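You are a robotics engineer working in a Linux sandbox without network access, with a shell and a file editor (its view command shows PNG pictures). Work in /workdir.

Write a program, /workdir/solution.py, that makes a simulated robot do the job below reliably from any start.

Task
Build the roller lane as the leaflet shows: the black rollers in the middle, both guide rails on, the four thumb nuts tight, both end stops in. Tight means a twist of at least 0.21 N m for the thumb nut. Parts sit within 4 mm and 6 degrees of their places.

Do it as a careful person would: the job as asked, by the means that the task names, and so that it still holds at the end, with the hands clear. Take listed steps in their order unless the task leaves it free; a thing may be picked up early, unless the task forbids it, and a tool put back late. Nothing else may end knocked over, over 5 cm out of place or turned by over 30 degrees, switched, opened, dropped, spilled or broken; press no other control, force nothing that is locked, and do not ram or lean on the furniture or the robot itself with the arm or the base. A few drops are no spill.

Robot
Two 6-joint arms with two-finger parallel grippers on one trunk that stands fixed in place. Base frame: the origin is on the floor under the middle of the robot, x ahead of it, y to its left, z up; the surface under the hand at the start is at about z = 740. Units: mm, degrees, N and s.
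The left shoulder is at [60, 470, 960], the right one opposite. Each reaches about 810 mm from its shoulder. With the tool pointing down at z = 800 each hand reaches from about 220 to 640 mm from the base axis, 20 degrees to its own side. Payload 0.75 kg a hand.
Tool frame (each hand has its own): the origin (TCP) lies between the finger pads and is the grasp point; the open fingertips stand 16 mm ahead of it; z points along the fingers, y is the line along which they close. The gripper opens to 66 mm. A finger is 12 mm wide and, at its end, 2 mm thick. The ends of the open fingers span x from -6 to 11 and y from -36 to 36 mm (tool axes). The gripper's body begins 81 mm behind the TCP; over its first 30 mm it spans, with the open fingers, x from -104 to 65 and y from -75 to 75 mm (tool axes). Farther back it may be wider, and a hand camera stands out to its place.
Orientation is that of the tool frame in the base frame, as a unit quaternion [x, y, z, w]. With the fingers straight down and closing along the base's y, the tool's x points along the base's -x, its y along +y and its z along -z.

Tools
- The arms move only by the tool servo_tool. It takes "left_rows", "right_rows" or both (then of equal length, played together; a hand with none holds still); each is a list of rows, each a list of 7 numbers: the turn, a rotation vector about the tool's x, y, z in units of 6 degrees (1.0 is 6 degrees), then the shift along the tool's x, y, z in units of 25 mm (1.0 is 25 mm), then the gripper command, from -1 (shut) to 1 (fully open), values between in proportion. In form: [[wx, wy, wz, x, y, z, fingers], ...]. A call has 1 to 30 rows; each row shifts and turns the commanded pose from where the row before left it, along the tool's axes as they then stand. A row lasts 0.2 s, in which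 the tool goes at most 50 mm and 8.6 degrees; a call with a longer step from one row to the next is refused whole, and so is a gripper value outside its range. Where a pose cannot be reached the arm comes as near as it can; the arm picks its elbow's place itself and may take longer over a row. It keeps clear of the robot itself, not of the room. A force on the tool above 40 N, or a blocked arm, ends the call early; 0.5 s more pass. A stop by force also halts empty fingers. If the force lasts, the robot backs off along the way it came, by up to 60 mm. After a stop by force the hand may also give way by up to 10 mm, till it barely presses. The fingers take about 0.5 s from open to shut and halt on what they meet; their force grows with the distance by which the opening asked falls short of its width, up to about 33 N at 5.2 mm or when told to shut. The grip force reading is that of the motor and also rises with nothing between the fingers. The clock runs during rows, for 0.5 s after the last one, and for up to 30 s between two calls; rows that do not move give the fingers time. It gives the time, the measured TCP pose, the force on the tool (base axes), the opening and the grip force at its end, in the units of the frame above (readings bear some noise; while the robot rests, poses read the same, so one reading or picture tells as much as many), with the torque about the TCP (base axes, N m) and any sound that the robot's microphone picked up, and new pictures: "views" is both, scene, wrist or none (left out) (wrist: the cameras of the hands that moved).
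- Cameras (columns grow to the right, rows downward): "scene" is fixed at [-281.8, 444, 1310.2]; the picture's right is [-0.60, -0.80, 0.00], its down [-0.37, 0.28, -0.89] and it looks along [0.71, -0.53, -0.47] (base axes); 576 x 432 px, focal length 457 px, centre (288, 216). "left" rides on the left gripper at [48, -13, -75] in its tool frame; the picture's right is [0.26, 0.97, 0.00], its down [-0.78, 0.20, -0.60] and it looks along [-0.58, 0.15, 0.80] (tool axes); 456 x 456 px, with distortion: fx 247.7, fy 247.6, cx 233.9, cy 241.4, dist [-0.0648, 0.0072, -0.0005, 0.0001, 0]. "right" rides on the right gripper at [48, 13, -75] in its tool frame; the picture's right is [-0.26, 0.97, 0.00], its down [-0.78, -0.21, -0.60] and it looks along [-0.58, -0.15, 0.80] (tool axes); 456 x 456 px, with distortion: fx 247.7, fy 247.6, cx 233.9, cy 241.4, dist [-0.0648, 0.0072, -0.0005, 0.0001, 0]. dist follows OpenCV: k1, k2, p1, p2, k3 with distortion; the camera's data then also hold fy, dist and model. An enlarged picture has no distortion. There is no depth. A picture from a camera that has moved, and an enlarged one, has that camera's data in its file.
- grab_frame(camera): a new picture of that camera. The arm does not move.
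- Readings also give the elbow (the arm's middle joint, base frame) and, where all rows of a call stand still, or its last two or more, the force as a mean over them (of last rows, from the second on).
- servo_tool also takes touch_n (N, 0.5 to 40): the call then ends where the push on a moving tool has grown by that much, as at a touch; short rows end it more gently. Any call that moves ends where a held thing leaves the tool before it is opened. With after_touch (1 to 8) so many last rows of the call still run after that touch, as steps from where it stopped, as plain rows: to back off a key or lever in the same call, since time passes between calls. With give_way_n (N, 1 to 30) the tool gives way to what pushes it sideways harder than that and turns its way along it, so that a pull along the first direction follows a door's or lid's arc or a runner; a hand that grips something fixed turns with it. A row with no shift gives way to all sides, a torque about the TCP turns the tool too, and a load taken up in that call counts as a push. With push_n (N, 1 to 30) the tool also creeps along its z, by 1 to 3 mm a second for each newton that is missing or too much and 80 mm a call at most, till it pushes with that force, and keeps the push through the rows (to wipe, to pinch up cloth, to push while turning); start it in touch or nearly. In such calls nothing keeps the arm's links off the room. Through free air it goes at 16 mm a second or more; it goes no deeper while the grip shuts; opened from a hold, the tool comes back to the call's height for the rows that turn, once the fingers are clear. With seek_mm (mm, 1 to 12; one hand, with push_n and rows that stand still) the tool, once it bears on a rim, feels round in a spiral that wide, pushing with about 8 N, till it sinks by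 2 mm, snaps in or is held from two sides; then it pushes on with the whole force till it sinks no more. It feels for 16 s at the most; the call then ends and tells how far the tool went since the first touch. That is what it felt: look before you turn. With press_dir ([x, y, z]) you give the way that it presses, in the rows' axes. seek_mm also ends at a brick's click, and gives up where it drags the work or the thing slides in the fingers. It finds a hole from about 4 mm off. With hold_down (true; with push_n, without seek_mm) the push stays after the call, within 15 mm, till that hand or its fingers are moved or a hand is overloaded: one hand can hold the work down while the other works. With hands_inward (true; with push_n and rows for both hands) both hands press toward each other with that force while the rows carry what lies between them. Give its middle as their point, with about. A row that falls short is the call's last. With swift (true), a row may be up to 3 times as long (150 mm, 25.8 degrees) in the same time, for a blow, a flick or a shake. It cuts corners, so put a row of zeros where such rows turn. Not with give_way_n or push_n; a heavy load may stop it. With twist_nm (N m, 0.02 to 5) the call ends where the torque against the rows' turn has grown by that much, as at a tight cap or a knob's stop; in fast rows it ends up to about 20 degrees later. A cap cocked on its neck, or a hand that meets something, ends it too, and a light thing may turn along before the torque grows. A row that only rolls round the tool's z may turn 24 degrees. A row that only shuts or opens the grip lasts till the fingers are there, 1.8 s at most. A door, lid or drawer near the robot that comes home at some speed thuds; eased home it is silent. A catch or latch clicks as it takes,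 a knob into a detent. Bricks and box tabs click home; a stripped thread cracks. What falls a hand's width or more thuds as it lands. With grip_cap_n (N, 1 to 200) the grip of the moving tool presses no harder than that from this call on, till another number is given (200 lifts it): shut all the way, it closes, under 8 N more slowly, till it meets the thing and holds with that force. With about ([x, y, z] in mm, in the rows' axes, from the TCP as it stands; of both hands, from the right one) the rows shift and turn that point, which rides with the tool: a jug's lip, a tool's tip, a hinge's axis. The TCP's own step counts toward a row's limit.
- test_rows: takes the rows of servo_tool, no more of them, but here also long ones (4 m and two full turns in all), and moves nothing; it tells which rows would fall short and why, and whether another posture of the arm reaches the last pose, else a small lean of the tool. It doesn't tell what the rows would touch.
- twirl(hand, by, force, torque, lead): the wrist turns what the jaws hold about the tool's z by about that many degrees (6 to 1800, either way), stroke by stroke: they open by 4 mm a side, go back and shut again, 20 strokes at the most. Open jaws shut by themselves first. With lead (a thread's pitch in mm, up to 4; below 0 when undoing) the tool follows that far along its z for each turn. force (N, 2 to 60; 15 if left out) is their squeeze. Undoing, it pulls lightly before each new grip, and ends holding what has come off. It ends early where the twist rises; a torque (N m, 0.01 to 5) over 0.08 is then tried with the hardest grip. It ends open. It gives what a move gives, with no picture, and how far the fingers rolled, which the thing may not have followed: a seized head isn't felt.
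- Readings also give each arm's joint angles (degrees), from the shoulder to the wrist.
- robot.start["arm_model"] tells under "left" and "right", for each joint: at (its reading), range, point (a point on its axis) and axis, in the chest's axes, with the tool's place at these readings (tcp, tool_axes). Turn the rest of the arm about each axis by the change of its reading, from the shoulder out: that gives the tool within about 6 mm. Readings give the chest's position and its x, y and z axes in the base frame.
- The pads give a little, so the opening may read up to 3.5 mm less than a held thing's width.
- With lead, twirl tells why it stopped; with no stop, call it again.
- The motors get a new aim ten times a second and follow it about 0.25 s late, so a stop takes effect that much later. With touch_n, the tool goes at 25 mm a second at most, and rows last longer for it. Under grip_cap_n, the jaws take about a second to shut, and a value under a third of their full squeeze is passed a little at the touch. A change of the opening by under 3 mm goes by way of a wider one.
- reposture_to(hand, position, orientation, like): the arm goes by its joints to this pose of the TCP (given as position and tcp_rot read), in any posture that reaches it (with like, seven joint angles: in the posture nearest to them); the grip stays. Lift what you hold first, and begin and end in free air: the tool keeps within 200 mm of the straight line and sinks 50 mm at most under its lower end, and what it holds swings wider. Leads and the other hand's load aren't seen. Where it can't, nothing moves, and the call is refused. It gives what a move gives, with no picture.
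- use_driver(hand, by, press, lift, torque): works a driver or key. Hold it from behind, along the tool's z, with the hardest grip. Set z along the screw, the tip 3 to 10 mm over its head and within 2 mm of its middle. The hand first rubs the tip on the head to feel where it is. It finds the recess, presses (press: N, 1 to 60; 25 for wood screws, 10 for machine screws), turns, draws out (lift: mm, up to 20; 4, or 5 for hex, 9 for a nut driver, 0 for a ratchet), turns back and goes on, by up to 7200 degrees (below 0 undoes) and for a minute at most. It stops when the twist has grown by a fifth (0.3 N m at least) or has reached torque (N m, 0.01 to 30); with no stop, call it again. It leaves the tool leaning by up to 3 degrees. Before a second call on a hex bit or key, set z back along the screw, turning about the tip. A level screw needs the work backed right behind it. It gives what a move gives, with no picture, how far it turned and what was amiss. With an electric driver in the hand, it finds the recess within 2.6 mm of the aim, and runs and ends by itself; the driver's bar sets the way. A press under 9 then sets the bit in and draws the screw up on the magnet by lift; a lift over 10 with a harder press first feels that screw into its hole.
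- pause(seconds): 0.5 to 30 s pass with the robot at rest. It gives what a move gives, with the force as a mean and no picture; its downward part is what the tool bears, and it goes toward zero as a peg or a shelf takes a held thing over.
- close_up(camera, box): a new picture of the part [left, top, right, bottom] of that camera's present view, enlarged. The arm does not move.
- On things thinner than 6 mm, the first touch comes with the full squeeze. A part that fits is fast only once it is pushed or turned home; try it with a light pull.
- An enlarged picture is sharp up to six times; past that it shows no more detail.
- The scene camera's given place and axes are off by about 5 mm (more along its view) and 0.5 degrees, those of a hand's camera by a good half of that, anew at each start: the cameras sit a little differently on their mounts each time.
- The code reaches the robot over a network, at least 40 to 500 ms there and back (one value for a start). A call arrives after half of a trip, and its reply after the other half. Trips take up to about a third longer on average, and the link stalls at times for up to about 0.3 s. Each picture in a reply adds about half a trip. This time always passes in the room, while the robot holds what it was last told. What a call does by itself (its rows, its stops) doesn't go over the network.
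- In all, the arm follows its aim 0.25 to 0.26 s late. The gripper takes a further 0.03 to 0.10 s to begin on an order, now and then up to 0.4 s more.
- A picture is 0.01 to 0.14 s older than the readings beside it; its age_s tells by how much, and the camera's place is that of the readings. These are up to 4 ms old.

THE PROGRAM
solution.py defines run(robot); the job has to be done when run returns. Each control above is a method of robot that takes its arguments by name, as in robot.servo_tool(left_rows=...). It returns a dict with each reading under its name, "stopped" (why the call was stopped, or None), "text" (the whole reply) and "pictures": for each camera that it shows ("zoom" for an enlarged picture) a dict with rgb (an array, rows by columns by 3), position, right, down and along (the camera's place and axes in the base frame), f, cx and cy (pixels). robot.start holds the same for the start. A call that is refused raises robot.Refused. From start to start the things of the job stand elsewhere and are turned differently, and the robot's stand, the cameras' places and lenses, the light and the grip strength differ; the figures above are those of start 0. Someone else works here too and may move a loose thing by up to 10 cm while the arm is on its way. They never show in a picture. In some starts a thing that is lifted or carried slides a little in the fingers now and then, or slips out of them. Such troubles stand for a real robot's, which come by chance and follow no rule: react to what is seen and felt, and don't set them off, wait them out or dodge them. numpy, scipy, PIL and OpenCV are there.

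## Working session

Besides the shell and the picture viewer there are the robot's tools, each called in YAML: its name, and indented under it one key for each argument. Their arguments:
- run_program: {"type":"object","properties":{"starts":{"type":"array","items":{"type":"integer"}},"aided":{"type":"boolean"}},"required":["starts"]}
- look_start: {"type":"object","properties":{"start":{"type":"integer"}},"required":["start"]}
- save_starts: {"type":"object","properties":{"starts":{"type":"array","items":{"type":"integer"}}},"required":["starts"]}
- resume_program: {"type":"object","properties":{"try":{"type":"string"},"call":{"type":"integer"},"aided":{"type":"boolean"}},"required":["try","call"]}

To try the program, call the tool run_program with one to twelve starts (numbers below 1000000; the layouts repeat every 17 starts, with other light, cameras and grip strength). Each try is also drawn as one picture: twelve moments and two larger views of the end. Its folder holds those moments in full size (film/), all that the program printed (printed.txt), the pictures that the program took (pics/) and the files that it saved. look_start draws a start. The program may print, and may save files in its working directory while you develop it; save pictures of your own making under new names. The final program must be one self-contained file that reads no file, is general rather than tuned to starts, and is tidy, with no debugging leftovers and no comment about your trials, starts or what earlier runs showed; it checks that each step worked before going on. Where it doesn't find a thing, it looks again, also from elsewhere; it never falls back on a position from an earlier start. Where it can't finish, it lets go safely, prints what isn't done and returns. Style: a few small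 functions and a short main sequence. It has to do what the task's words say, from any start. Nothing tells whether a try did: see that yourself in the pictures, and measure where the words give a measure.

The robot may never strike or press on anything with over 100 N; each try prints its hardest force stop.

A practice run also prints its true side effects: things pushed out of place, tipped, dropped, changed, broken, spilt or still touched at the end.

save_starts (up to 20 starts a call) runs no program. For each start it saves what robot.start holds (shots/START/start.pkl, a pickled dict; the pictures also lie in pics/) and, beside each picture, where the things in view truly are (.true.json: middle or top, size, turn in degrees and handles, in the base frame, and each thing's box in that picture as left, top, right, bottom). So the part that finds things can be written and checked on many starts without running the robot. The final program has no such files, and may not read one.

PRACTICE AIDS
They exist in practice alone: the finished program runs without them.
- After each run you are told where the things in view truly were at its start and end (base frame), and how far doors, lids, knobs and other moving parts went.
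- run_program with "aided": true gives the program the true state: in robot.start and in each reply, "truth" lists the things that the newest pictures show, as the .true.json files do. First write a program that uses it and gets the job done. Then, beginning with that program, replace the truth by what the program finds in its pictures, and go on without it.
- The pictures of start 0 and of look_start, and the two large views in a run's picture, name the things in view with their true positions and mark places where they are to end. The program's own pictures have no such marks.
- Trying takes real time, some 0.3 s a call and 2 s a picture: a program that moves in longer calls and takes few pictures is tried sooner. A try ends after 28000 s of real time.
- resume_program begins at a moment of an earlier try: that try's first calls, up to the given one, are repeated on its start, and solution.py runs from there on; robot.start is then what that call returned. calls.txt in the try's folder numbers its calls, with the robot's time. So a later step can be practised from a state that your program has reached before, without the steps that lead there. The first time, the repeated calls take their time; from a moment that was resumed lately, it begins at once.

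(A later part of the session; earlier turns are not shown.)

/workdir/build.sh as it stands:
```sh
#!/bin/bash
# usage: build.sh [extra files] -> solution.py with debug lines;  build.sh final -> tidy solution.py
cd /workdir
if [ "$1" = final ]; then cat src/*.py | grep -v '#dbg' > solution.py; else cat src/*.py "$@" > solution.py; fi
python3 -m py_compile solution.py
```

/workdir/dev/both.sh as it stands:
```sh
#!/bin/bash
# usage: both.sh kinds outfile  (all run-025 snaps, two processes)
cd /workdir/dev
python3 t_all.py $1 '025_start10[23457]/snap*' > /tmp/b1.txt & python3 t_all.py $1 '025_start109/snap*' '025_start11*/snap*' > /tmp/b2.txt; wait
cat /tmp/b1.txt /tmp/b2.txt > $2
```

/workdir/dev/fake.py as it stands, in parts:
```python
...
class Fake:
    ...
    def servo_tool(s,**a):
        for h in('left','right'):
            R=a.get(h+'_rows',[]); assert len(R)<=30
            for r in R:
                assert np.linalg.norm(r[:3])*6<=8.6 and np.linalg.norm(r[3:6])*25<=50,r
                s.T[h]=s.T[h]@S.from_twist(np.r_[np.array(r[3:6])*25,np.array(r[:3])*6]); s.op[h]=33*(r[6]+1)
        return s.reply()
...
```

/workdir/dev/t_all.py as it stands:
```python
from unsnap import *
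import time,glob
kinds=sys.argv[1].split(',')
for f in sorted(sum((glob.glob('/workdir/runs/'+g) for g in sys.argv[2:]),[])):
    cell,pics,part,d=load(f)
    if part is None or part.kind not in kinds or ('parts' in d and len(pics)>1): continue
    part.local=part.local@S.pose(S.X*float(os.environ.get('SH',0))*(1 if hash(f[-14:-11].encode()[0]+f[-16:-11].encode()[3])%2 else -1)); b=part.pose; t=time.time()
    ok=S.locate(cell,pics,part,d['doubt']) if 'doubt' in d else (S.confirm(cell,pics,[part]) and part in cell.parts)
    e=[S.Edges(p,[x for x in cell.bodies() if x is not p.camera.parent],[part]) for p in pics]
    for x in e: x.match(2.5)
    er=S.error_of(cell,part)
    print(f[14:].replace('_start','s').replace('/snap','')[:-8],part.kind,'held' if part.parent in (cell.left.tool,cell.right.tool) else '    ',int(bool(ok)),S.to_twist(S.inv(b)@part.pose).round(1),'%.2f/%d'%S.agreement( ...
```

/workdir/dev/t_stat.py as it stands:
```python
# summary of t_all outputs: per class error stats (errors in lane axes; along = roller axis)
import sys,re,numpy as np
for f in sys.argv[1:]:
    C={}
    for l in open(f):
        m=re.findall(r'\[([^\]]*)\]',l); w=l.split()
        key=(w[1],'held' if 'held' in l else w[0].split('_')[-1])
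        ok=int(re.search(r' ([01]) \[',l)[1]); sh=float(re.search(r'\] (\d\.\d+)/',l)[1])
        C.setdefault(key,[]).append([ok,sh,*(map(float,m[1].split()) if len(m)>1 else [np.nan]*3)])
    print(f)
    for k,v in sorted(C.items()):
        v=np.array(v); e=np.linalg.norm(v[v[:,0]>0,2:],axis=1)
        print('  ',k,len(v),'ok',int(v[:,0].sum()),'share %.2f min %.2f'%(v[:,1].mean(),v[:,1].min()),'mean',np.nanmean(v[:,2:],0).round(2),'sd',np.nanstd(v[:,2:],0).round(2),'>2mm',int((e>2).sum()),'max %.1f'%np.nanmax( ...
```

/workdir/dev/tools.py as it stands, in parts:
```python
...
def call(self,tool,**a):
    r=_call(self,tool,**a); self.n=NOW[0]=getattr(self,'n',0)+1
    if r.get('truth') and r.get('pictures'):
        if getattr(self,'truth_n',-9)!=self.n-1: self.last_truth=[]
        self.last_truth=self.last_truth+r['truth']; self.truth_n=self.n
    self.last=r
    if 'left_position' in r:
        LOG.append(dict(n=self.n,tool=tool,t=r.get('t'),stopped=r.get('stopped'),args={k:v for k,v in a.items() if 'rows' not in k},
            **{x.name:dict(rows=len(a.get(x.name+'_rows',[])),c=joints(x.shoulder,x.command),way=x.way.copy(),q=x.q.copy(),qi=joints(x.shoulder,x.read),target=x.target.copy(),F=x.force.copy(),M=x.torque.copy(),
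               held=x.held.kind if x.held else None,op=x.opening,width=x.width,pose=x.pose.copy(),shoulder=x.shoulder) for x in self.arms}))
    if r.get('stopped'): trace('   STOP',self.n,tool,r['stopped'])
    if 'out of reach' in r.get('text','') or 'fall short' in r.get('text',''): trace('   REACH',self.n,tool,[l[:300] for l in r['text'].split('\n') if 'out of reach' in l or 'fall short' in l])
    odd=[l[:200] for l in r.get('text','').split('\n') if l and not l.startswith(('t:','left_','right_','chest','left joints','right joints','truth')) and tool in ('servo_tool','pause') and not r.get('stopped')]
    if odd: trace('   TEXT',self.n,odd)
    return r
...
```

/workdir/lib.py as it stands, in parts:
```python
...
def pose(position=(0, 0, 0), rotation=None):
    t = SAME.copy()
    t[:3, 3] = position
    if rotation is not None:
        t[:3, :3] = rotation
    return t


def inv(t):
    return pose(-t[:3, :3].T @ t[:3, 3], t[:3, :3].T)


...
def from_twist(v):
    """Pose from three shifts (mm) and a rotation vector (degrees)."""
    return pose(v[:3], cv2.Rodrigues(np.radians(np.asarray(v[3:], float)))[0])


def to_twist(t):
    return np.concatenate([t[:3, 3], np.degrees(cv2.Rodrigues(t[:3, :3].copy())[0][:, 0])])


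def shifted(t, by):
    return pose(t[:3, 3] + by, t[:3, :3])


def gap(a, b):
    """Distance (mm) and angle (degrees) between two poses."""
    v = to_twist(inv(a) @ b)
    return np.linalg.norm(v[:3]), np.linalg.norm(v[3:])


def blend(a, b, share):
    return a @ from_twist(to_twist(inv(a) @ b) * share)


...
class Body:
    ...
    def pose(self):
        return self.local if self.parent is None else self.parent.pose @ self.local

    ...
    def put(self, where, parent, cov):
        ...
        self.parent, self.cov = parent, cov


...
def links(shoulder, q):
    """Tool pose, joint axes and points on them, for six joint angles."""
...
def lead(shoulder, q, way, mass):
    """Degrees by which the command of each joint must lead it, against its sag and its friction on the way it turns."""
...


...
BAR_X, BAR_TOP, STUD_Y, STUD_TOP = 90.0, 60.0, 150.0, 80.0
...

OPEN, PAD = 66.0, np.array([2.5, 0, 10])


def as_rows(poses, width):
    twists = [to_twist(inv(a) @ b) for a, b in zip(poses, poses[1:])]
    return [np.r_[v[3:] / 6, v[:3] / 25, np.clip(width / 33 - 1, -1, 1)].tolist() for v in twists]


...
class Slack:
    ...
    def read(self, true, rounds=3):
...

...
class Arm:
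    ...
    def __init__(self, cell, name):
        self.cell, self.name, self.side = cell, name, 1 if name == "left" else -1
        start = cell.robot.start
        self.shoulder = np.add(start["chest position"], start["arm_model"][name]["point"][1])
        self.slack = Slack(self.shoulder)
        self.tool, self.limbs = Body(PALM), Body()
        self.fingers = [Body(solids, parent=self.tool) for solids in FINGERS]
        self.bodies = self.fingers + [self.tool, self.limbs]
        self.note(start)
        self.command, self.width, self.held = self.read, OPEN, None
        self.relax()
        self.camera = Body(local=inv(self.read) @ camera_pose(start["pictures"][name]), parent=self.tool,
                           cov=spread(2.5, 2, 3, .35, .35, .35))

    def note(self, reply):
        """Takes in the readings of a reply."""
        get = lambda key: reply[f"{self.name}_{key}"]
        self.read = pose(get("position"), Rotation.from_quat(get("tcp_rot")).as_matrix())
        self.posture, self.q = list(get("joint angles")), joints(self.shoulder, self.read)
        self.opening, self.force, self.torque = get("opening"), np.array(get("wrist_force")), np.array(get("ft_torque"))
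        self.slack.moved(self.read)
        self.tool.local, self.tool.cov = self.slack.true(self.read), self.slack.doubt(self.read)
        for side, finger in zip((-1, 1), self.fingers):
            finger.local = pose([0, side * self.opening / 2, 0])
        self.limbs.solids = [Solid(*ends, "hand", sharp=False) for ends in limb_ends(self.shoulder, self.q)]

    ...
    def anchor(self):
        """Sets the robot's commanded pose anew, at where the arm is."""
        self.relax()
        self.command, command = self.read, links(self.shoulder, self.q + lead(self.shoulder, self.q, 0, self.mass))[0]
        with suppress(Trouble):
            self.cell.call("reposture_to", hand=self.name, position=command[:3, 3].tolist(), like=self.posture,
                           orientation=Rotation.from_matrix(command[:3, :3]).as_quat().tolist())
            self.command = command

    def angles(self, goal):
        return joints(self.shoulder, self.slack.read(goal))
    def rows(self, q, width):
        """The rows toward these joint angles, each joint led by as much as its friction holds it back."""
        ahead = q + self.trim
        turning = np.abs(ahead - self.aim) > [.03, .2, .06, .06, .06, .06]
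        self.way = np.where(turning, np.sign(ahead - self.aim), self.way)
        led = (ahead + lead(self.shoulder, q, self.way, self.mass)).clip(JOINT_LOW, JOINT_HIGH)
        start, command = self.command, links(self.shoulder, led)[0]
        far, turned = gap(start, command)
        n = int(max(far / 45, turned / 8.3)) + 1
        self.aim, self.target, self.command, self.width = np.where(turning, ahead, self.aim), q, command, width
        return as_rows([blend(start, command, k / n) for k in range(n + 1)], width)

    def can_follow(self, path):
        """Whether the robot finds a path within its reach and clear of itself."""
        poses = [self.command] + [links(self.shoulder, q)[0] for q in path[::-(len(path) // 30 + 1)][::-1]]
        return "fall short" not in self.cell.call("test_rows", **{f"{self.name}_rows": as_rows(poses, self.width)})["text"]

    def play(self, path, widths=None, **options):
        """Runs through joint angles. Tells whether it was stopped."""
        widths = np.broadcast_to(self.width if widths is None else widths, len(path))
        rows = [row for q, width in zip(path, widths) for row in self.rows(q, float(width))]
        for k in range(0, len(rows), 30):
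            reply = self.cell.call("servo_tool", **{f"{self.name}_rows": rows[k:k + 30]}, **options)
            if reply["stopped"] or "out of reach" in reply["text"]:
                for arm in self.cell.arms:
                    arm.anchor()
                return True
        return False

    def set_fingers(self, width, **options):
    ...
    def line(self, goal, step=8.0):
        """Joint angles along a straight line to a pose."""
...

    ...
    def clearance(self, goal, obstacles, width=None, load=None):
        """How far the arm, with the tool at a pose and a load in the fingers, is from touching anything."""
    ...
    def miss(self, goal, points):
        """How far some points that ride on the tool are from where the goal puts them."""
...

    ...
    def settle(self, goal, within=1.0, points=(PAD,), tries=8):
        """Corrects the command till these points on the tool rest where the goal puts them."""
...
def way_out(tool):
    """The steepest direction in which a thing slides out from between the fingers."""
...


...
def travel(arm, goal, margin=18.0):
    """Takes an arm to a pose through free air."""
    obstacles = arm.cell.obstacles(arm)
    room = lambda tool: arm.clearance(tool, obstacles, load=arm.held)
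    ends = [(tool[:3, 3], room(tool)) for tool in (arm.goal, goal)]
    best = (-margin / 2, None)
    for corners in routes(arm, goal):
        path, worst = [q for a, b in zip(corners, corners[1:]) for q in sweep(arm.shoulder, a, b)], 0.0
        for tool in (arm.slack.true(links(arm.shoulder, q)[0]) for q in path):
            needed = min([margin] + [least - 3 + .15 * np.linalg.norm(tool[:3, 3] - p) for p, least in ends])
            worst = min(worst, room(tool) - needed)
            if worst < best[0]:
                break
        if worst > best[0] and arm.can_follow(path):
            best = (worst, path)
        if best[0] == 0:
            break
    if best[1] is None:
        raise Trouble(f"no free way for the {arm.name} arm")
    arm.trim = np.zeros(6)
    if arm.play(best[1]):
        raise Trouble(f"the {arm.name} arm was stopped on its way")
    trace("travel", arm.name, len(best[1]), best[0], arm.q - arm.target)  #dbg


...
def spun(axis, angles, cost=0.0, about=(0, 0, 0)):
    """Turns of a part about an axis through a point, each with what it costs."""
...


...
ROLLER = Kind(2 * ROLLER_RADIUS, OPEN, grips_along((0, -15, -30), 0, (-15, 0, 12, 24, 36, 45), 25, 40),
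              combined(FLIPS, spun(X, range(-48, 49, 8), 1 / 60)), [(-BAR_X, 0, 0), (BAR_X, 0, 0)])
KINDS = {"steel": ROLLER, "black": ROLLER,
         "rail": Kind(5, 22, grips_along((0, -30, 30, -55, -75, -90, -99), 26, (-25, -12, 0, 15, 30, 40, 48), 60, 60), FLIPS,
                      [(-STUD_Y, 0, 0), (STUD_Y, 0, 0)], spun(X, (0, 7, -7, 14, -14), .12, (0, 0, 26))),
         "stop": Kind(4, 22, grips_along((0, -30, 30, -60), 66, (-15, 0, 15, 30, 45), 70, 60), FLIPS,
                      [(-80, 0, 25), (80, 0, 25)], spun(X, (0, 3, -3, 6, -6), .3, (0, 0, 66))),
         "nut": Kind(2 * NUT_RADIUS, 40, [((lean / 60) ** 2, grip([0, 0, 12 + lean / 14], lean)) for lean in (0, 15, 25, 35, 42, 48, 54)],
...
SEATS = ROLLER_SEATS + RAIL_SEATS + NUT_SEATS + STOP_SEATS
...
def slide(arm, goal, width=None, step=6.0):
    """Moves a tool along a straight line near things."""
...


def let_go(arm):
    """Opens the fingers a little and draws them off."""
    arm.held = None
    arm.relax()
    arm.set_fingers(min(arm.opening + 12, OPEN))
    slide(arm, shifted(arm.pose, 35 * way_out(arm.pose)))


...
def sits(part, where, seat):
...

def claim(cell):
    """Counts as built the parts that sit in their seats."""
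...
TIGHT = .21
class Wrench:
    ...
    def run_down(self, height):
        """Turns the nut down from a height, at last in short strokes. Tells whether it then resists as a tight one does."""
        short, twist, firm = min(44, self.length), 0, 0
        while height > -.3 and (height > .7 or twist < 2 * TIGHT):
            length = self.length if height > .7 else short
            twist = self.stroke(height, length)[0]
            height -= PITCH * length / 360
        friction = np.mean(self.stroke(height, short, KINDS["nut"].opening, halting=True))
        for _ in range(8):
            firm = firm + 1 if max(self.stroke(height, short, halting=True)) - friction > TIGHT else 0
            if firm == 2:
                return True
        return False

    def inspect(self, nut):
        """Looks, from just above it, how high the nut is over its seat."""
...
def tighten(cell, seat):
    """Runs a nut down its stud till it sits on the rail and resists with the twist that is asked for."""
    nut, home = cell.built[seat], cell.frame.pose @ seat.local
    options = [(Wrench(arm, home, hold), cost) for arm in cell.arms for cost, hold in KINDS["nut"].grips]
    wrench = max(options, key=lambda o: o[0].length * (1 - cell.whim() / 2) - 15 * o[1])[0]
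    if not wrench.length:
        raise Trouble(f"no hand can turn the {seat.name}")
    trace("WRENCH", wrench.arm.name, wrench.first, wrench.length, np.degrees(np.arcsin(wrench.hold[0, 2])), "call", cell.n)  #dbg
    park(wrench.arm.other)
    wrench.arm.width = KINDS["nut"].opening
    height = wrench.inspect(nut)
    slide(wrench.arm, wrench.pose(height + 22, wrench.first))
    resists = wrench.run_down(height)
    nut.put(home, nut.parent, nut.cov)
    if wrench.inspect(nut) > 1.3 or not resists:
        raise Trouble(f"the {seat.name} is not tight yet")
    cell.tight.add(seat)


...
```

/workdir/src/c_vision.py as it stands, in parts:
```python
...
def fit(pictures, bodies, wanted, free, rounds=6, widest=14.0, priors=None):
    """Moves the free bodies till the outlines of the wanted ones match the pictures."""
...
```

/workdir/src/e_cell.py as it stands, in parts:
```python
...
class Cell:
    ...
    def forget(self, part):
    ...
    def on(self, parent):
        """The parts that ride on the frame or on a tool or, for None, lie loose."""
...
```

```bash
cd /workdir && time SH=14 dev/both.sh black,steel,rail,stop /tmp/r3.txt; python3 dev/t_stat.py /tmp/r3.txt
```

```text
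/tmp/r3.txt
   ('black', 'con') 50 ok 50 share 0.91 min 0.64 mean [-0.02  0.53 -0.22] sd [0.32 2.29 0.41] >2mm 13 max 12.5
   ('black', 'held') 35 ok 35 share 0.85 min 0.72 mean [0.04 0.17 0.14] sd [0.43 0.42 0.33] >2mm 0 max 1.6
   ('black', 'lo') 25 ok 25 share 0.81 min 0.62 mean [0.05 0.11 0.53] sd [0.33 0.45 0.16] >2mm 0 max 1.6
   ('rail', 'con') 52 ok 52 share 0.97 min 0.49 mean [-0.9   0.9   0.37] sd [5.37 7.92 0.79] >2mm 32 max 39.4
   ('rail', 'held') 31 ok 30 share 0.81 min 0.02 mean [2.19 0.27 0.49] sd [11.18  0.92  1.92] >2mm 2 max 3.0
   ('rail', 'lo') 22 ok 22 share 0.84 min 0.72 mean [ 0.06  0.22 -0.02] sd [0.5  0.64 0.46] >2mm 1 max 3.2
   ('steel', 'con') 56 ok 56 share 0.78 min 0.63 mean [ 0.1   0.93 -0.41] sd [0.31 3.87 0.49] >2mm 18 max 16.1
   ('steel', 'held') 40 ok 40 share 0.80 min 0.72 mean [-0.02  0.07  0.17] sd [0.31 0.51 0.41] >2mm 0 max 1.3
   ('steel', 'lo') 24 ok 24 share 0.79 min 0.65 mean [-0.09  0.13  0.58] sd [0.71 0.57 0.26] >2mm 2 max 3.1
   ('stop', 'con') 33 ok 32 share 0.82 min 0.00 mean [-0.53 -1.94  0.75] sd [ 2.92 12.39  1.71] >2mm 28 max 14.2
   ('stop', 'held') 34 ok 34 share 0.87 min 0.78 mean [-0.14  0.05  0.39] sd [0.35 0.66 0.8 ] >2mm 2 max 3.0
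   ('stop', 'lo') 18 ok 18 share 0.84 min 0.72 mean [-0.04  0.21  0.62] sd [0.35 0.48 0.49] >2mm 0 max 1.9
real	3m49.265s
user	6m33.153s
sys	0m2.712s
```

```bash
cd /workdir && grep -E "rail|stop" /tmp/r2.txt | python3 -c "
import sys,re,numpy as np
for l in sys.stdin:
    m=re.findall(r'\[([^\]]*)\]',l)
    if len(m)<2 or np.linalg.norm([float(x) for x in m[1].split()])>1.8 or '117' in l[:8]: print(l,end='')
"
```

```text
025s103_1033_lo stop held 1 [-0.7  0.2  0.5  0.   0.1  0. ] 0.88/359 [-0.26 -1.49  1.08] 0s
025s107_0251_con rail      1 [-0.   0.2 -0.1 -0.1  0.  -0. ] 0.99/201 [-0.02 -1.33  1.24] 0s
025s109_0869_lo stop held 1 [ 1.5 -0.4 -1.9  0.2  0.1 -0.1] 0.77/279 [ 0.14  1.32 -2.12] 1s
025s109_0877_lo stop held 1 [ 0.3  0.2 -0.1 -0.   0.1 -0. ] 0.78/302 [-0.52  2.   -2.12] 0s
025s110_0406_lo rail held 0 [0. 0. 0. 0. 0. 0.] 0.02/442 [63.03 16.65 10.63] 4s
025s110_0597_con rail      1 [-15.2   5.2   0.2  -0.    0.1   0.2] 0.48/97 [-37.71   5.75   2.67] 0s
025s114_0284_con rail      1 [-0.1 -0.5  0.5  0.   0.1  0.1] 0.99/155 [1.01 1.4  0.89] 0s
025s114_0289_con rail      1 [ 0.3 -0.1 -0.6 -0.1  0.1 -0. ] 1.00/169 [1.02 1.78 0.35] 0s
025s115_1097_lo stop      1 [ 0.4  2.5  0.8  1.3 -0.1 -0. ] 0.87/305 [-0.65  1.52  0.78] 1s
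025s116_0217_con rail      1 [-1.  -0.   0.1 -0.  -0.2 -0. ] 0.92/169 [-0.57  1.68  1.09] 0s
025s116_0939_con stop      0 [-0.  -1.3 -0.   0.3 -0.  -1.1] 0.00/0 [-2.76 -0.17 11.92] 0s
025s117_0248_con rail      1 [-1.1  0.2  0.4 -0.1 -0.2 -0. ] 1.00/118 [-0.42 -0.91  0.26] 0s
025s117_0251_con rail      1 [-0.7  0.2 -0.  -0.2 -0.   0. ] 1.00/121 [-0.66 -1.79  0.22] 0s
025s117_0264_lo rail held 1 [-0.6 -0.4  0.5 -0.3 -0.2  0.2] 0.70/400 [-0.89 -0.4   1.4 ] 1s
025s117_0288_lo rail      1 [-0.4  1.2 -0.4 -0.1 -0.1 -0.2] 0.78/367 [ 0.22  0.44 -0.38] 1s
025s117_0293_con rail      1 [-16.5  -0.3  -0.5   0.1  -0.9   0.3] 1.00/156 [-0.06 -1.16  1.3 ] 0s
025s117_0296_con rail      1 [-19.9   0.2  -1.5   0.2  -0.6   0. ] 1.00/165 [0.08 2.27 0.04] 0s
025s117_0308_lo rail held 1 [17.7 -0.5  0.4 -0.2 -0.4 -0.1] 0.89/308 [ 0.15 -0.43  0.7 ] 1s
025s117_0337_lo rail held 1 [16.2 -0.2  1.2  0.9 -0.6  0.2] 0.89/299 [-0.06  0.3  -0.47] 1s
025s117_0365_lo rail held 1 [15.1 -0.2  1.1  0.6 -0.1 -0. ] 0.91/306 [ 0.33 -0.5   0.31] 1s
025s117_0394_lo rail held 1 [13.7 -0.4  1.3  1.5 -0.2 -0. ] 0.84/344 [ 0.37 -0.29  0.18] 1s
025s117_0424_lo rail held 1 [12.5  0.2  1.3 -0.3 -0.8  0.4] 0.88/205 [0.25 2.04 0.42] 1s
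025s117_0452_lo rail held 1 [12.1 -0.1  1.3  0.5 -0.8 -0.1] 0.86/204 [-0.47  2.45 -0.27] 1s
025s117_0480_lo rail held 1 [ 9.8 -0.4  1.3 -0.1 -0.4 -0.4] 0.89/299 [0.15 0.07 0.31] 1s
025s117_0509_lo rail held 1 [ 9.1 -0.2  0.7  1.  -0.  -0.3] 0.84/345 [ 0.58 -0.49 -0.05] 1s
025s117_0539_lo rail held 1 [ 9.4  0.1  1.9 -0.7 -1.9 -0. ] 0.77/318 [-0.52  0.4   0.48] 1s
025s117_0552_lo rail      1 [ 1.1 -0.6 -0.1 -0.2  0.1  0.2] 0.82/332 [-0.43  0.18 -0.14] 0s
```

```bash
cd /workdir && python3 - <<'E'
import sys; sys.path.insert(0,'/workdir/dev'); from ed import sub
# 1. command drift
sub('d_','''def as_rows(poses, width):
    twists = [to_twist(inv(a) @ b) for a, b in zip(poses, poses[1:])]
    return [np.r_[v[3:] / 6, v[:3] / 25, np.clip(width / 33 - 1, -1, 1)].tolist() for v in twists]
''','''def as_rows(command, poses, width):
    """The rows that lead the commanded pose through some poses, and where they leave it."""
    rows = []
    for goal in poses:
        step = (to_twist(inv(command) @ goal) / ROW_UNITS).round(3)
        command = command @ from_twist(step * ROW_UNITS)
        rows.append(np.r_[step[3:], step[:3], np.clip(width / 33 - 1, -1, 1)].tolist())
    return rows, command
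''')
sub('d_','''OPEN, PAD = 66.0, np.array([2.5, 0, 10])
''','''OPEN, PAD, ROW_UNITS = 66.0, np.array([2.5, 0, 10]), np.repeat([25, 6], 3)
''')
sub('d_','''        self.aim, self.target, self.command, self.width = np.where(turning, ahead, self.aim), q, command, width
        return as_rows([blend(start, command, k / n) for k in range(n + 1)], width)
''','''        rows, self.command = as_rows(start, [blend(start, command, (k + 1) / n) for k in range(n)], width)
        self.aim, self.target, self.width, self.played = np.where(turning, ahead, self.aim), q, width, self.played + n
        return rows
''')
sub('d_','''        poses = [self.command] + [links(self.shoulder, q)[0] for q in path[::-(len(path) // 30 + 1)][::-1]]
        return "fall short" not in self.cell.call("test_rows", **{f"{self.name}_rows": as_rows(poses, self.width)})["text"]
''','''        poses = [links(self.shoulder, q)[0] for q in path[::-(len(path) // 30 + 1)][::-1]]
        rows = as_rows(self.command, poses, self.width)[0]
        return "fall short" not in self.cell.call("test_rows", **{f"{self.name}_rows": rows})["text"]
''')
sub('d_','''        self.command, command = self.read, links(self.shoulder, self.q + lead(self.shoulder, self.q, 0, self.mass))[0]
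''','''        command = links(self.shoulder, self.q + lead(self.shoulder, self.q, 0, self.mass))[0]
''')
sub('d_','''            self.command = command

''','''            self.command, self.played = command, 0

''')
sub('d_','''                for arm in self.cell.arms:
                    arm.anchor()
                return True
''','''                for arm in self.cell.arms:
                    arm.command = arm.read
                    arm.anchor()
                return True
''')
sub('d_','''        self.note(start)
        self.command, self.width, self.held = self.read, OPEN, None
''','''        self.width, self.held, self.played, self.squeeze = OPEN, None, 0, 0.0
        self.note(start)
        self.command = self.read
''')
sub('d_','''        self.opening, self.force, self.torque = get("opening"), np.array(get("wrist_force")), np.array(get("ft_torque"))
''','''        self.opening, self.torque, self.squeeze = get("opening"), get("ft_torque"), max(self.squeeze, get("finger_force"))
        self.force, self.torque, self.grip_force = np.array(get("wrist_force")), np.array(self.torque), get("finger_force")  #dbg
''')
sub('f_','''    obstacles = arm.cell.obstacles(arm)
    room = lambda tool: arm.clearance(tool, obstacles, load=arm.held)
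''','''    if arm.played > 200:
        arm.anchor()
    obstacles = arm.cell.obstacles(arm)
    room = lambda tool: arm.clearance(tool, obstacles, load=arm.held)
''')
# 2. tighten
sub('j_','''        while height > -.3 and (height > .7 or twist < 2 * TIGHT):''','''        while height > 3 or (height > -.3 and twist < 1.2 * TIGHT):''')
sub('j_','''    slide(wrench.arm, wrench.pose(height + 22, wrench.first))
''','''    travel(wrench.arm, wrench.pose(height + 22, wrench.first))
    wrench.arm.settle(wrench.pose(height + 22, wrench.first), 1.5)
''')
sub('j_','''wrench.inspect(nut) > 1.3''','''wrench.inspect(nut) > 2.2''')
# 5. let_go
sub('i_','''    slide(arm, shifted(arm.pose, 35 * way_out(arm.pose)))
''','''    arm.play(arm.line(shifted(arm.pose, 35 * way_out(arm.pose)), 6))
''')
s=open('/workdir/dev/tools.py').read()
s=s.replace("op=x.opening,width","op=x.opening,ff=x.grip_force,width")
open('/workdir/dev/tools.py','w').write(s)
E
grep -n "REACH" -A2 runs/025_start1*/trace.txt | grep -v test_rows | head -30
```

```text
runs/025_start103/trace.txt:569:   REACH 963 servo_tool [left hand out of reach, approached as far as the arm can: row 8 (row 8: the arm is stretched; short by 5.0 mm and 0.0 degrees)]
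runs/025_start103/trace.txt-570-   TEXT 963 [left hand out of reach, approached as far as the arm can: row 8 (row 8: the arm is stretched; short by 5.0 mm and 0.0 degrees)]
runs/025_start103/trace.txt-571-TROUBLE the left hand was stopped call 965
--
runs/025_start114/trace.txt:252:   REACH 377 servo_tool [right hand out of reach, approached as far as the arm can: row 27 (row 27: joint 6 at its end (1 is at the shoulder); short by 1.0 mm and 4.0 degrees)]
runs/025_start114/trace.txt-253-   TEXT 377 [right hand out of reach, approached as far as the arm can: row 27 (row 27: joint 6 at its end (1 is at the shoulder); short by 1.0 mm and 4.0 degrees)]
runs/025_start114/trace.txt-254-TROUBLE the right hand was stopped call 379
--
runs/025_start114/trace.txt:258:   REACH 385 servo_tool [right hand out of reach, approached as far as the arm can: row 3 (row 3: joint 6 at its end (1 is at the shoulder); short by 1.0 mm and 4.0 degrees)]
runs/025_start114/trace.txt-259-   TEXT 385 [right hand out of reach, approached as far as the arm can: row 3 (row 3: joint 6 at its end (1 is at the shoulder); short by 1.0 mm and 4.0 degrees)]
runs/025_start114/trace.txt-260-TROUBLE the right hand was stopped call 387
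--
runs/025_start114/trace.txt:264:   REACH 393 servo_tool [right hand out of reach, approached as far as the arm can: row 3 (row 3: joint 6 at its end (1 is at the shoulder); short by 1.0 mm and 4.0 degrees)]
runs/025_start114/trace.txt-265-   TEXT 393 [right hand out of reach, approached as far as the arm can: row 3 (row 3: joint 6 at its end (1 is at the shoulder); short by 1.0 mm and 4.0 degrees)]
runs/025_start114/trace.txt-266-TROUBLE the right hand was stopped call 395
--
runs/025_start114/trace.txt:270:   REACH 401 servo_tool [right hand out of reach, approached as far as the arm can: row 3 (row 3: joint 6 at its end (1 is at the shoulder); short by 2.0 mm and 4.0 degrees)]
runs/025_start114/trace.txt-271-   TEXT 401 [right hand out of reach, approached as far as the arm can: row 3 (row 3: joint 6 at its end (1 is at the shoulder); short by 2.0 mm and 4.0 degrees)]
runs/025_start114/trace.txt-272-TROUBLE the right hand was stopped call 403
--
runs/025_start114/trace.txt:276:   REACH 409 servo_tool [right hand out of reach, approached as far as the arm can: row 3 (row 3: joint 6 at its end (1 is at the shoulder); short by 1.0 mm and 4.0 degrees)]
runs/025_start114/trace.txt-277-   TEXT 409 [right hand out of reach, approached as far as the arm can: row 3 (row 3: joint 6 at its end (1 is at the shoulder); short by 1.0 mm and 4.0 degrees)]
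runs/025_start114/trace.txt-278-TROUBLE the right hand was stopped call 411
--
runs/025_start114/trace.txt:282:   REACH 417 servo_tool [right hand out of reach, approached as far as the arm can: row 3 (row 3: joint 6 at its end (1 is at the shoulder); short by 1.0 mm and 4.0 degrees)]
runs/025_start114/trace.txt-283-   TEXT 417 [right hand out of reach, approached as far as the arm can: row 3 (row 3: joint 6 at its end (1 is at the shoulder); short by 1.0 mm and 4.0 degrees)]
runs/025_start114/trace.txt-284-TROUBLE the right hand was stopped call 419
--
runs/025_start114/trace.txt:288:   REACH 425 servo_tool [right hand out of reach, approached as far as the arm can: row 3 (row 3: joint 6 at its end (1 is at the shoulder); short by 1.0 mm and 5.0 degrees)]
runs/025_start114/trace.txt-289-   TEXT 425 [right hand out of reach, approached as far as the arm can: row 3 (row 3: joint 6 at its end (1 is at the shoulder); short by 1.0 mm and 5.0 degrees)]
```

```bash
cd /workdir && python3 - <<'E'
import sys; sys.path.insert(0,'/workdir/dev'); from ed import sub
sub('h_','''    """How one kind of part is handled: its grips, the turns that leave it the same, and the points that must fit."""

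    def __init__(self, thickness, opening, grips, turns, points, rocking=((0.0, pose()),)):
        self.thickness, self.opening, self.grips, self.turns = thickness, opening, grips, turns
''','''    """How one kind of part is handled: its grips, the turns that leave it the same, the points that must fit,
    and the shifts and turns that its seat leaves free."""

    def __init__(self, thickness, opening, grips, turns, points, play, rocking=((0.0, pose()),)):
        self.thickness, self.opening, self.grips, self.turns, self.play = thickness, opening, grips, turns, np.array(play)
''')
sub('h_','''[(-BAR_X, 0, 0), (BAR_X, 0, 0)])''','''[(-BAR_X, 0, 0), (BAR_X, 0, 0)], (1, 0, 0, 0, 0, 0))''')
sub('h_','''[(-STUD_Y, 0, 0), (STUD_Y, 0, 0)], spun''','''[(-STUD_Y, 0, 0), (STUD_Y, 0, 0)], (1, 1, 0, 0, 0, 1), spun''')
sub('h_','''[(-80, 0, 25), (80, 0, 25)], spun''','''[(-80, 0, 25), (80, 0, 25)], (1, 1, 0, 1, 0, 0), spun''')
sub('h_','''spun(Z, range(0, 360, 15)), [(0, 0, 0)])}''','''spun(Z, range(0, 360, 15)), [(0, 0, 0)], (0, 0, 1, 0, 0, 0))}''')
sub('i_','''    """Counts as built the parts that sit in their seats."""
    for seat in SEATS:
        for part in cell.on(None) + cell.on(cell.frame):
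            if seat not in cell.built and part.kind == seat.kind and sits(part, cell.frame.pose @ seat.local, seat):
                part.put(part.pose, cell.frame, part.cov)
                cell.built[seat] = part
''','''    """Counts as built the parts that sit in their seats, and takes them to be exactly there but for their play."""
    for seat in SEATS:
        home, kind = cell.frame.pose @ seat.local, KINDS[seat.kind]
        for part in cell.on(None) + cell.on(cell.frame):
            if cell.built.get(seat, part) is part and part.kind == seat.kind and sits(part, home, seat):
                exact = min((home @ t for _, t in kind.turns), key=lambda t: gap(t, part.pose)[1])
                part.put(exact @ from_twist(to_twist(inv(exact) @ part.pose) * kind.play), cell.frame, part.cov)
                cell.built[seat] = part
''')
sub('i_','''    along = abs(part.pose[:3, 0] @ where[:3, 0]) if part.kind in ("steel", "black") else part.pose[2, 2]
    tilt = np.degrees(np.arccos(np.clip(along, -1, 1)))
    return np.linalg.norm(miss[:, :2], axis=1).max(), miss[:, 2].max() - seat.depth, tilt
''','''    if KINDS[part.kind] is ROLLER:
        return np.abs(miss @ where[:3, 1]).max(), miss[:, 2].max() - seat.depth, 0
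    tilt = np.degrees(np.arccos(np.clip(part.pose[2, 2], -1, 1)))
    return np.linalg.norm(miss[:, :2], axis=1).max(), miss[:, 2].max() - seat.depth, tilt
''')
sub('k_','''            cell.forget(cell.built[seat])
    if any''','''            cell.forget(cell.built[seat])
    claim(cell)
    if any''')
E
cat > dev/x_force.py <<'E'

def run(robot):
    r=robot.servo_tool(left_rows=[[0,0,0,0,0,0,-1]]*2,right_rows=[[0,0,0,0,0,0,-1]]*2)
    a=[r['left_finger_force'],r['right_finger_force'],r['left_opening'],r['right_opening']]
    r=robot.pause(seconds=1)
    print(a,r['left_finger_force'],r['right_finger_force'])
E
./build.sh dev/tools.py dev/x_force.py
```

```text
(no output)
```

run_program:
  starts: [103,105,110,115,107,112]
  aided: true

```text
start 103: the program ran to its end; ended at 3 s after 2 calls; force stops 0; side effects: none; picture: runs/029_start103/film.png
truly, at the start (base frame, mm): short steel roller middle [428.0, 285.0, 771.0], turned 180.0 degrees; short rubber roller middle [584.0, 285.0, 771.0], turned 180.0 degrees; short rubber roller middle [662.0, 285.0, 771.0], turned 180.0 degrees; short steel roller middle [506.0, 285.0, 771.0], turned 180.0 degrees; guide rail middle [383.0, -40.0, 758.0], turned -93.0 degrees; guide rail middle [453.0, -74.0, 758.0], turned -87.0 degrees; end stop middle [602.0, -390.0, 786.0], turned 0.0 degrees; end stop middle [658.0, -390.0, 786.0], turned 0.0 degrees; thumb nut middle [384.0, -428.0, 749.0], turned 161.0 degrees; thumb nut middle [401.0, -523.0, 749.0], turned -93.0 degrees; thumb nut middle [373.0, -269.0, 749.0], turned -75.0 degrees; thumb nut middle [454.0, -281.0, 749.0], turned -3.0 degrees
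truly, at the end (base frame, mm): short steel roller middle [428.0, 285.0, 771.0], turned 180.0 degrees; short rubber roller middle [584.0, 285.0, 771.0], turned 180.0 degrees; short rubber roller middle [662.0, 285.0, 771.0], turned 180.0 degrees; short steel roller middle [506.0, 285.0, 771.0], turned 180.0 degrees; guide rail middle [383.0, -40.0, 758.0], turned -93.0 degrees; guide rail middle [453.0, -74.0, 758.0], turned -87.0 degrees; end stop middle [602.0, -390.0, 786.0], turned 0.0 degrees; end stop middle [658.0, -390.0, 786.0], turned 0.0 degrees; thumb nut middle [384.0, -428.0, 749.0], turned 161.0 degrees; thumb nut middle [401.0, -523.0, 749.0], turned -93.0 degrees; thumb nut middle [373.0, -269.0, 749.0], turned -75.0 degrees; thumb nut middle [454.0, -281.0, 749.0], turned -3.0 degrees
[20.0, 19.9, 0.0, 0.0] 19.6 19.4

start 105: the program ran to its end; ended at 3 s after 2 calls; force stops 0; side effects: none; picture: runs/029_start105/film.png
truly, at the start (base frame, mm): short steel roller middle [428.0, 285.0, 771.0], turned 180.0 degrees; short rubber roller middle [584.0, 285.0, 771.0], turned 180.0 degrees; short rubber roller middle [662.0, 285.0, 771.0], turned 180.0 degrees; short steel roller middle [506.0, 285.0, 771.0], turned 180.0 degrees; guide rail middle [375.0, -9.0, 758.0], turned -88.0 degrees; guide rail middle [438.0, -40.0, 758.0], turned -90.0 degrees; end stop middle [602.0, -390.0, 786.0], turned 0.0 degrees; end stop middle [658.0, -390.0, 786.0], turned 0.0 degrees; thumb nut middle [427.0, -429.0, 750.0], turned 72.0 degrees; thumb nut middle [387.0, -487.0, 749.0], turned 6.0 degrees; thumb nut middle [367.0, -393.0, 749.0], turned 129.0 degrees; thumb nut middle [371.0, -229.0, 749.0], turned -174.0 degrees
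truly, at the end (base frame, mm): short steel roller middle [428.0, 285.0, 771.0], turned 180.0 degrees; short rubber roller middle [584.0, 285.0, 771.0], turned 180.0 degrees; short rubber roller middle [662.0, 285.0, 771.0], turned 180.0 degrees; short steel roller middle [506.0, 285.0, 771.0], turned 180.0 degrees; guide rail middle [375.0, -9.0, 758.0], turned -88.0 degrees; guide rail middle [438.0, -40.0, 758.0], turned -90.0 degrees; end stop middle [602.0, -390.0, 786.0], turned 0.0 degrees; end stop middle [658.0, -390.0, 786.0], turned 0.0 degrees; thumb nut middle [427.0, -429.0, 750.0], turned 72.0 degrees; thumb nut middle [387.0, -487.0, 749.0], turned 6.0 degrees; thumb nut middle [367.0, -393.0, 749.0], turned 129.0 degrees; thumb nut middle [371.0, -229.0, 749.0], turned -174.0 degrees
[26.5, 25.4, 0.0, 0.0] 26.1 25.8

start 110: the program ran to its end; ended at 3 s after 2 calls; force stops 0; side effects: none; picture: runs/029_start110/film.png
truly, at the start (base frame, mm): short steel roller middle [378.0, 335.0, 771.0], turned 180.0 degrees; short rubber roller middle [534.0, 335.0, 771.0], turned 180.0 degrees; short rubber roller middle [612.0, 335.0, 771.0], turned 180.0 degrees; short steel roller middle [456.0, 335.0, 771.0], turned 180.0 degrees; guide rail middle [324.0, -85.0, 758.0], turned 95.0 degrees; guide rail middle [387.0, -27.0, 758.0], turned -90.0 degrees; end stop middle [552.0, -340.0, 786.0], turned 0.0 degrees; end stop middle [608.0, -340.0, 786.0], turned 0.0 degrees; thumb nut middle [461.0, -490.0, 749.0], turned 139.0 degrees; thumb nut middle [415.0, -322.0, 755.0], turned 114.0 degrees; thumb nut middle [489.0, -427.0, 749.0], turned 82.0 degrees; thumb nut middle [514.0, -203.0, 749.0], turned 3.0 degrees
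truly, at the end (base frame, mm): short steel roller middle [378.0, 335.0, 771.0], turned 180.0 degrees; short rubber roller middle [534.0, 335.0, 771.0], turned 180.0 degrees; short rubber roller middle [612.0, 335.0, 771.0], turned 180.0 degrees; short steel roller middle [456.0, 335.0, 771.0], turned 180.0 degrees; guide rail middle [324.0, -85.0, 758.0], turned 95.0 degrees; guide rail middle [387.0, -27.0, 758.0], turned -90.0 degrees; end stop middle [552.0, -340.0, 786.0], turned 0.0 degrees; end stop middle [608.0, -340.0, 786.0], turned 0.0 degrees; thumb nut middle [461.0, -490.0, 749.0], turned 139.0 degrees; thumb nut middle [415.0, -322.0, 755.0], turned 114.0 degrees; thumb nut middle [489.0, -427.0, 749.0], turned 82.0 degrees; thumb nut middle [514.0, -203.0, 749.0], turned 3.0 degrees
[16.4, 16.6, 0.0, 0.0] 17.5 16.4

start 115: the program ran to its end; ended at 3 s after 2 calls; force stops 0; side effects: none; picture: runs/029_start115/film.png
truly, at the start (base frame, mm): short steel roller middle [428.0, 385.0, 771.0], turned 180.0 degrees; short rubber roller middle [584.0, 385.0, 771.0], turned 180.0 degrees; short rubber roller middle [662.0, 385.0, 771.0], turned 180.0 degrees; short steel roller middle [506.0, 385.0, 771.0], turned 180.0 degrees; guide rail middle [380.0, 90.0, 758.0], turned -80.0 degrees; guide rail middle [463.0, 103.0, 758.0], turned 89.0 degrees; end stop middle [602.0, -290.0, 786.0], turned 0.0 degrees; end stop middle [658.0, -290.0, 786.0], turned 0.0 degrees; thumb nut middle [412.0, -405.0, 749.0], turned -35.0 degrees; thumb nut middle [448.0, -164.0, 749.0], turned -17.0 degrees; thumb nut middle [386.0, -159.0, 749.0], turned 87.0 degrees; thumb nut middle [594.0, 69.0, 749.0], turned 63.0 degrees
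truly, at the end (base frame, mm): short steel roller middle [428.0, 385.0, 771.0], turned 180.0 degrees; short rubber roller middle [584.0, 385.0, 771.0], turned 180.0 degrees; short rubber roller middle [662.0, 385.0, 771.0], turned 180.0 degrees; short steel roller middle [506.0, 385.0, 771.0], turned 180.0 degrees; guide rail middle [380.0, 90.0, 758.0], turned -80.0 degrees; guide rail middle [463.0, 103.0, 758.0], turned 89.0 degrees; end stop middle [602.0, -290.0, 786.0], turned 0.0 degrees; end stop middle [658.0, -290.0, 786.0], turned 0.0 degrees; thumb nut middle [412.0, -405.0, 749.0], turned -35.0 degrees; thumb nut middle [448.0, -164.0, 749.0], turned -17.0 degrees; thumb nut middle [386.0, -159.0, 749.0], turned 87.0 degrees; thumb nut middle [594.0, 69.0, 749.0], turned 63.0 degrees
[22.3, 22.7, 0.0, 0.0] 23.0 22.8

start 107: the program ran to its end; ended at 3 s after 2 calls; force stops 0; side effects: none; picture: runs/029_start107/film.png
truly, at the start (base frame, mm): short steel roller middle [328.0, 235.0, 771.0], turned 180.0 degrees; short rubber roller middle [484.0, 235.0, 771.0], turned 180.0 degrees; short rubber roller middle [562.0, 235.0, 771.0], turned 180.0 degrees; short steel roller middle [406.0, 235.0, 771.0], turned 180.0 degrees; guide rail middle [281.0, -141.0, 758.0], turned -86.0 degrees; guide rail middle [355.0, -110.0, 758.0], turned -93.0 degrees; end stop middle [502.0, -440.0, 786.0], turned 0.0 degrees; end stop middle [558.0, -440.0, 786.0], turned 0.0 degrees; thumb nut middle [378.0, -323.0, 749.0], turned -118.0 degrees; thumb nut middle [266.0, -349.0, 749.0], turned -108.0 degrees; thumb nut middle [380.0, -422.0, 755.0], turned 160.0 degrees; thumb nut middle [354.0, -515.0, 749.0], turned 23.0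 degrees
truly, at the end (base frame, mm): short steel roller middle [328.0, 235.0, 771.0], turned 180.0 degrees; short rubber roller middle [484.0, 235.0, 771.0], turned 180.0 degrees; short rubber roller middle [562.0, 235.0, 771.0], turned 180.0 degrees; short steel roller middle [406.0, 235.0, 771.0], turned 180.0 degrees; guide rail middle [281.0, -141.0, 758.0], turned -86.0 degrees; guide rail middle [355.0, -110.0, 758.0], turned -93.0 degrees; end stop middle [502.0, -440.0, 786.0], turned 0.0 degrees; end stop middle [558.0, -440.0, 786.0], turned 0.0 degrees; thumb nut middle [378.0, -323.0, 749.0], turned -118.0 degrees; thumb nut middle [266.0, -349.0, 749.0], turned -108.0 degrees; thumb nut middle [380.0, -422.0, 755.0], turned 160.0 degrees; thumb nut middle [354.0, -515.0, 749.0], turned 23.0 degrees
[26.2, 25.3, 0.1, 0.0] 26.0 26.0

start 112: the program ran to its end; ended at 3 s after 2 calls; force stops 0; side effects: none; picture: runs/029_start112/film.png
truly, at the start (base frame, mm): short steel roller middle [378.0, 385.0, 771.0], turned 180.0 degrees; short rubber roller middle [534.0, 385.0, 771.0], turned 180.0 degrees; short rubber roller middle [612.0, 385.0, 771.0], turned 180.0 degrees; short steel roller middle [456.0, 385.0, 771.0], turned 180.0 degrees; guide rail middle [321.0, 41.0, 758.0], turned -88.0 degrees; guide rail middle [394.0, 84.0, 758.0], turned -93.0 degrees; end stop middle [552.0, -290.0, 786.0], turned 0.0 degrees; end stop middle [608.0, -290.0, 786.0], turned 0.0 degrees; thumb nut middle [360.0, -178.0, 749.0], turned 56.0 degrees; thumb nut middle [355.0, -385.0, 749.0], turned -168.0 degrees; thumb nut middle [411.0, -371.0, 749.0], turned -97.0 degrees; thumb nut middle [572.0, 55.0, 749.0], turned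 23.0 degrees
truly, at the end (base frame, mm): short steel roller middle [378.0, 385.0, 771.0], turned 180.0 degrees; short rubber roller middle [534.0, 385.0, 771.0], turned 180.0 degrees; short rubber roller middle [612.0, 385.0, 771.0], turned 180.0 degrees; short steel roller middle [456.0, 385.0, 771.0], turned 180.0 degrees; guide rail middle [321.0, 41.0, 758.0], turned -88.0 degrees; guide rail middle [394.0, 84.0, 758.0], turned -93.0 degrees; end stop middle [552.0, -290.0, 786.0], turned 0.0 degrees; end stop middle [608.0, -290.0, 786.0], turned 0.0 degrees; thumb nut middle [360.0, -178.0, 749.0], turned 56.0 degrees; thumb nut middle [355.0, -385.0, 749.0], turned -168.0 degrees; thumb nut middle [411.0, -371.0, 749.0], turned -97.0 degrees; thumb nut middle [572.0, 55.0, 749.0], turned 23.0 degrees
[26.6, 25.5, 0.0, 0.0] 25.5 25.3
```

```bash
cd /workdir && for s in 102 103 104 105 107 109 110 112 114 115 116 117; do echo "== $s"; grep -E "^MOVE .* rail|^locate rail|^gripped rail" runs/025_start$s/trace.txt | awk '/^MOVE/{print; n=0} /^locate/{if(n++==0)print "      ",$0}' | sed -E 's/\[[^]]*\] -> /-> /; s/guide rail \[[^]]*\]//' | cut -c1-130 | head -8; done
```

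```text
== 102
MOVE right rail -> far  cost 1.75 grip -57.83 30.00 tilt 5.00 call 235
       locate rail [-0.03 -0.95 -0.02  0.26  0.15 -0.27] [[0.97 95] [0.88 121] [0.93 148]]
MOVE right rail -> near  cost 0.84 grip 2.50 0.00 tilt 0.00 call 278
       locate rail [-1.67 -0.41  2.26 -0.73 -0.78 -0.29] [[0.69 48] [0.93 115] [0.67 169]]
== 103
MOVE right rail -> far  cost 14.47 grip -94.51 40.00 tilt 22.00 call 252
       locate rail [ 0.73  0.45 -1.88  0.88  0.1   0.19] [[0.98 113] [0.80 89] [0.85 143]]
MOVE right rail -> near  cost 0.78 grip -0.17 15.00 tilt 0.00 call 296
       locate rail [-0.79 -0.41  0.35  1.15 -0.53 -0.15] [[0.86 92] [0.76 192] [0.75 174]]
== 104
MOVE right rail -> far  cost 2.58 grip -59.51 40.00 tilt 5.00 call 236
       locate rail [-1.28 -0.33  0.35  0.34 -0.07 -0.12] [[1.00 105] [0.84 108] [0.87 151]]
MOVE right rail -> near  cost 0.00 grip 2.50 0.00 tilt 0.00 call 281
       locate rail [ 0.09 -0.59 -1.02 -0.11 -0.69 -0.34] [[0.79 92] [0.83 135] [0.81 137]]
== 105
MOVE right rail -> far  cost 10.90 grip -94.51 40.00 tilt 18.00 call 226
       locate rail [-0.71  0.03  0.25  0.44  0.38  0.06] [[0.57 95] [0.10 162] [0.00 125]]
MOVE right rail -> near  cost 0.17 grip -0.17 15.00 tilt 0.00 call 268
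       locate rail [-0.96 -0.75  0.06  1.08 -0.26 -0.24] [[0.90 86] [0.87 189] [0.94 112]]
== 107
MOVE right rail -> far  cost 0.76 grip 6.49 -25.00 tilt 5.00 call 233
MOVE right rail -> far  cost 0.76 grip 6.49 -25.00 tilt 5.00 call 244
       locate rail [ -0.88  -0.47 -10.28  -1.95   0.35  -0.15] [[0.79 81] [0.66 236] [0.81 144]]
MOVE right rail -> near  cost 0.11 grip 2.50 0.00 tilt 0.00 call 285
       locate rail [ 0.78 -0.31  0.19  0.56 -0.16 -0.34] [[0.73 84] [0.90 196] [0.78 175]]
== 109
MOVE right rail -> far  cost 2.63 grip -57.83 30.00 tilt 5.00 call 253
       locate rail [-1.52  0.33 -0.8   0.37 -0.11 -0.26] [[0.98 96] [0.96 93] [0.97 151]]
MOVE left rail -> near  cost 0.04 grip 4.52 -12.00 tilt 0.00 call 297
       locate rail [-0.2  -0.12 -1.03  0.12  0.04  0.06] [[0.98 85] [0.97 117] [0.78 144]]
== 110
MOVE right rail -> far  cost 6.41 grip -95.76 48.00 tilt 9.00 call 385
       locate rail [-0.99 -0.13  0.22  0.43 -1.32  0.85] [[0.07 113] [0.01 179] [0.01 143]]
MOVE right rail -> far  cost 7.16 grip -104.76 48.00 tilt 9.00 call 502
MOVE right rail -> table [-165.    0.    0.] cost 10.79 grip -27.50 0.00 tilt 0.00 call 592
== 112
MOVE left rail -> far  cost 4.09 grip -59.51 40.00 tilt 9.00 call 290
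       locate rail [-1.11  0.59 -0.6   1.32 -0.38 -0.07] [[0.80 95] [0.83 136] [0.82 160]]
MOVE left rail -> near  cost 0.03 grip 2.50 0.00 tilt 0.00 call 331
       locate rail [-0.6  -0.23 -0.37 -0.6  -0.2  -0.02] [[0.94 49] [0.79 126] [0.87 144]]
== 114
MOVE left rail -> far  cost 1.15 grip -32.83 30.00 tilt 0.00 call 232
       locate rail [-0.67  0.55 -0.06  0.25  0.05  0.14] [[1.00 91] [0.92 153] [0.93 160]]
MOVE left rail -> near  cost 0.95 grip 2.50 0.00 tilt 0.00 call 278
       locate rail [ 0.13  0.48  0.91 -0.31 -0.37  0.38] [[0.91 79] [0.75 125] [0.86 137]]
== 115
MOVE left rail -> far  cost 14.17 grip -94.51 40.00 tilt 22.00 call 310
       locate rail [ 0.66  0.37 -1.    0.29  0.17  0.14] [[0.82 99] [0.75 134] [0.88 155]]
MOVE left rail -> near  cost 2.10 grip 34.52 -12.00 tilt 0.00 call 352
       locate rail [ 0.45  0.15  1.3   1.09 -0.28  0.39] [[0.57 84] [0.77 172] [0.91 127]]
== 116
MOVE left rail -> far  cost 0.10 grip 4.52 -12.00 tilt 0.00 call 209
       locate rail [ 1.36  0.9  -0.62  2.2  -0.25  0.04] [[0.87 97] [0.71 168] [0.75 152]]
MOVE left rail -> near  cost 1.71 grip 2.50 0.00 tilt 0.00 call 254
MOVE left rail -> near  cost 1.58 grip 2.50 0.00 tilt 0.00 call 264
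MOVE left rail -> near  cost 1.89 grip -27.50 0.00 tilt 0.00 call 270
       locate rail [ 1.26  0.    1.04 -0.35 -0.3   0.07] [[0.67 88] [0.71 126] [0.96 90]]
== 117
MOVE left rail -> far  cost 1.05 grip -32.83 30.00 tilt 0.00 call 243
       locate rail [-0.48  0.32  0.05  0.24 -0.25  0.02] [[0.97 67] [0.65 155] [0.60 159]]
MOVE right rail -> near  cost 1.43 grip 2.50 0.00 tilt 0.00 call 288
       locate rail [ 1.67 -0.46  0.31 -0.76 -0.43 -0.19] [[0.75 92] [0.66 124] [0.81 83]]
MOVE right rail -> near  cost 0.00 grip 1.62 -0.29 tilt 0.00 call 328
       locate rail [ 0.6  -0.23  1.19  0.01 -0.56  0.1 ] [[0.79 85] [0.66 122] [0.82 79]]
MOVE right rail -> near  cost 0.17 grip 1.17 -0.84 tilt 0.00 call 356
       locate rail [ 1.39 -0.28  1.06 -0.09 -0.13 -0.06] [[0.73 84] [0.68 120] [0.76 89]]
```

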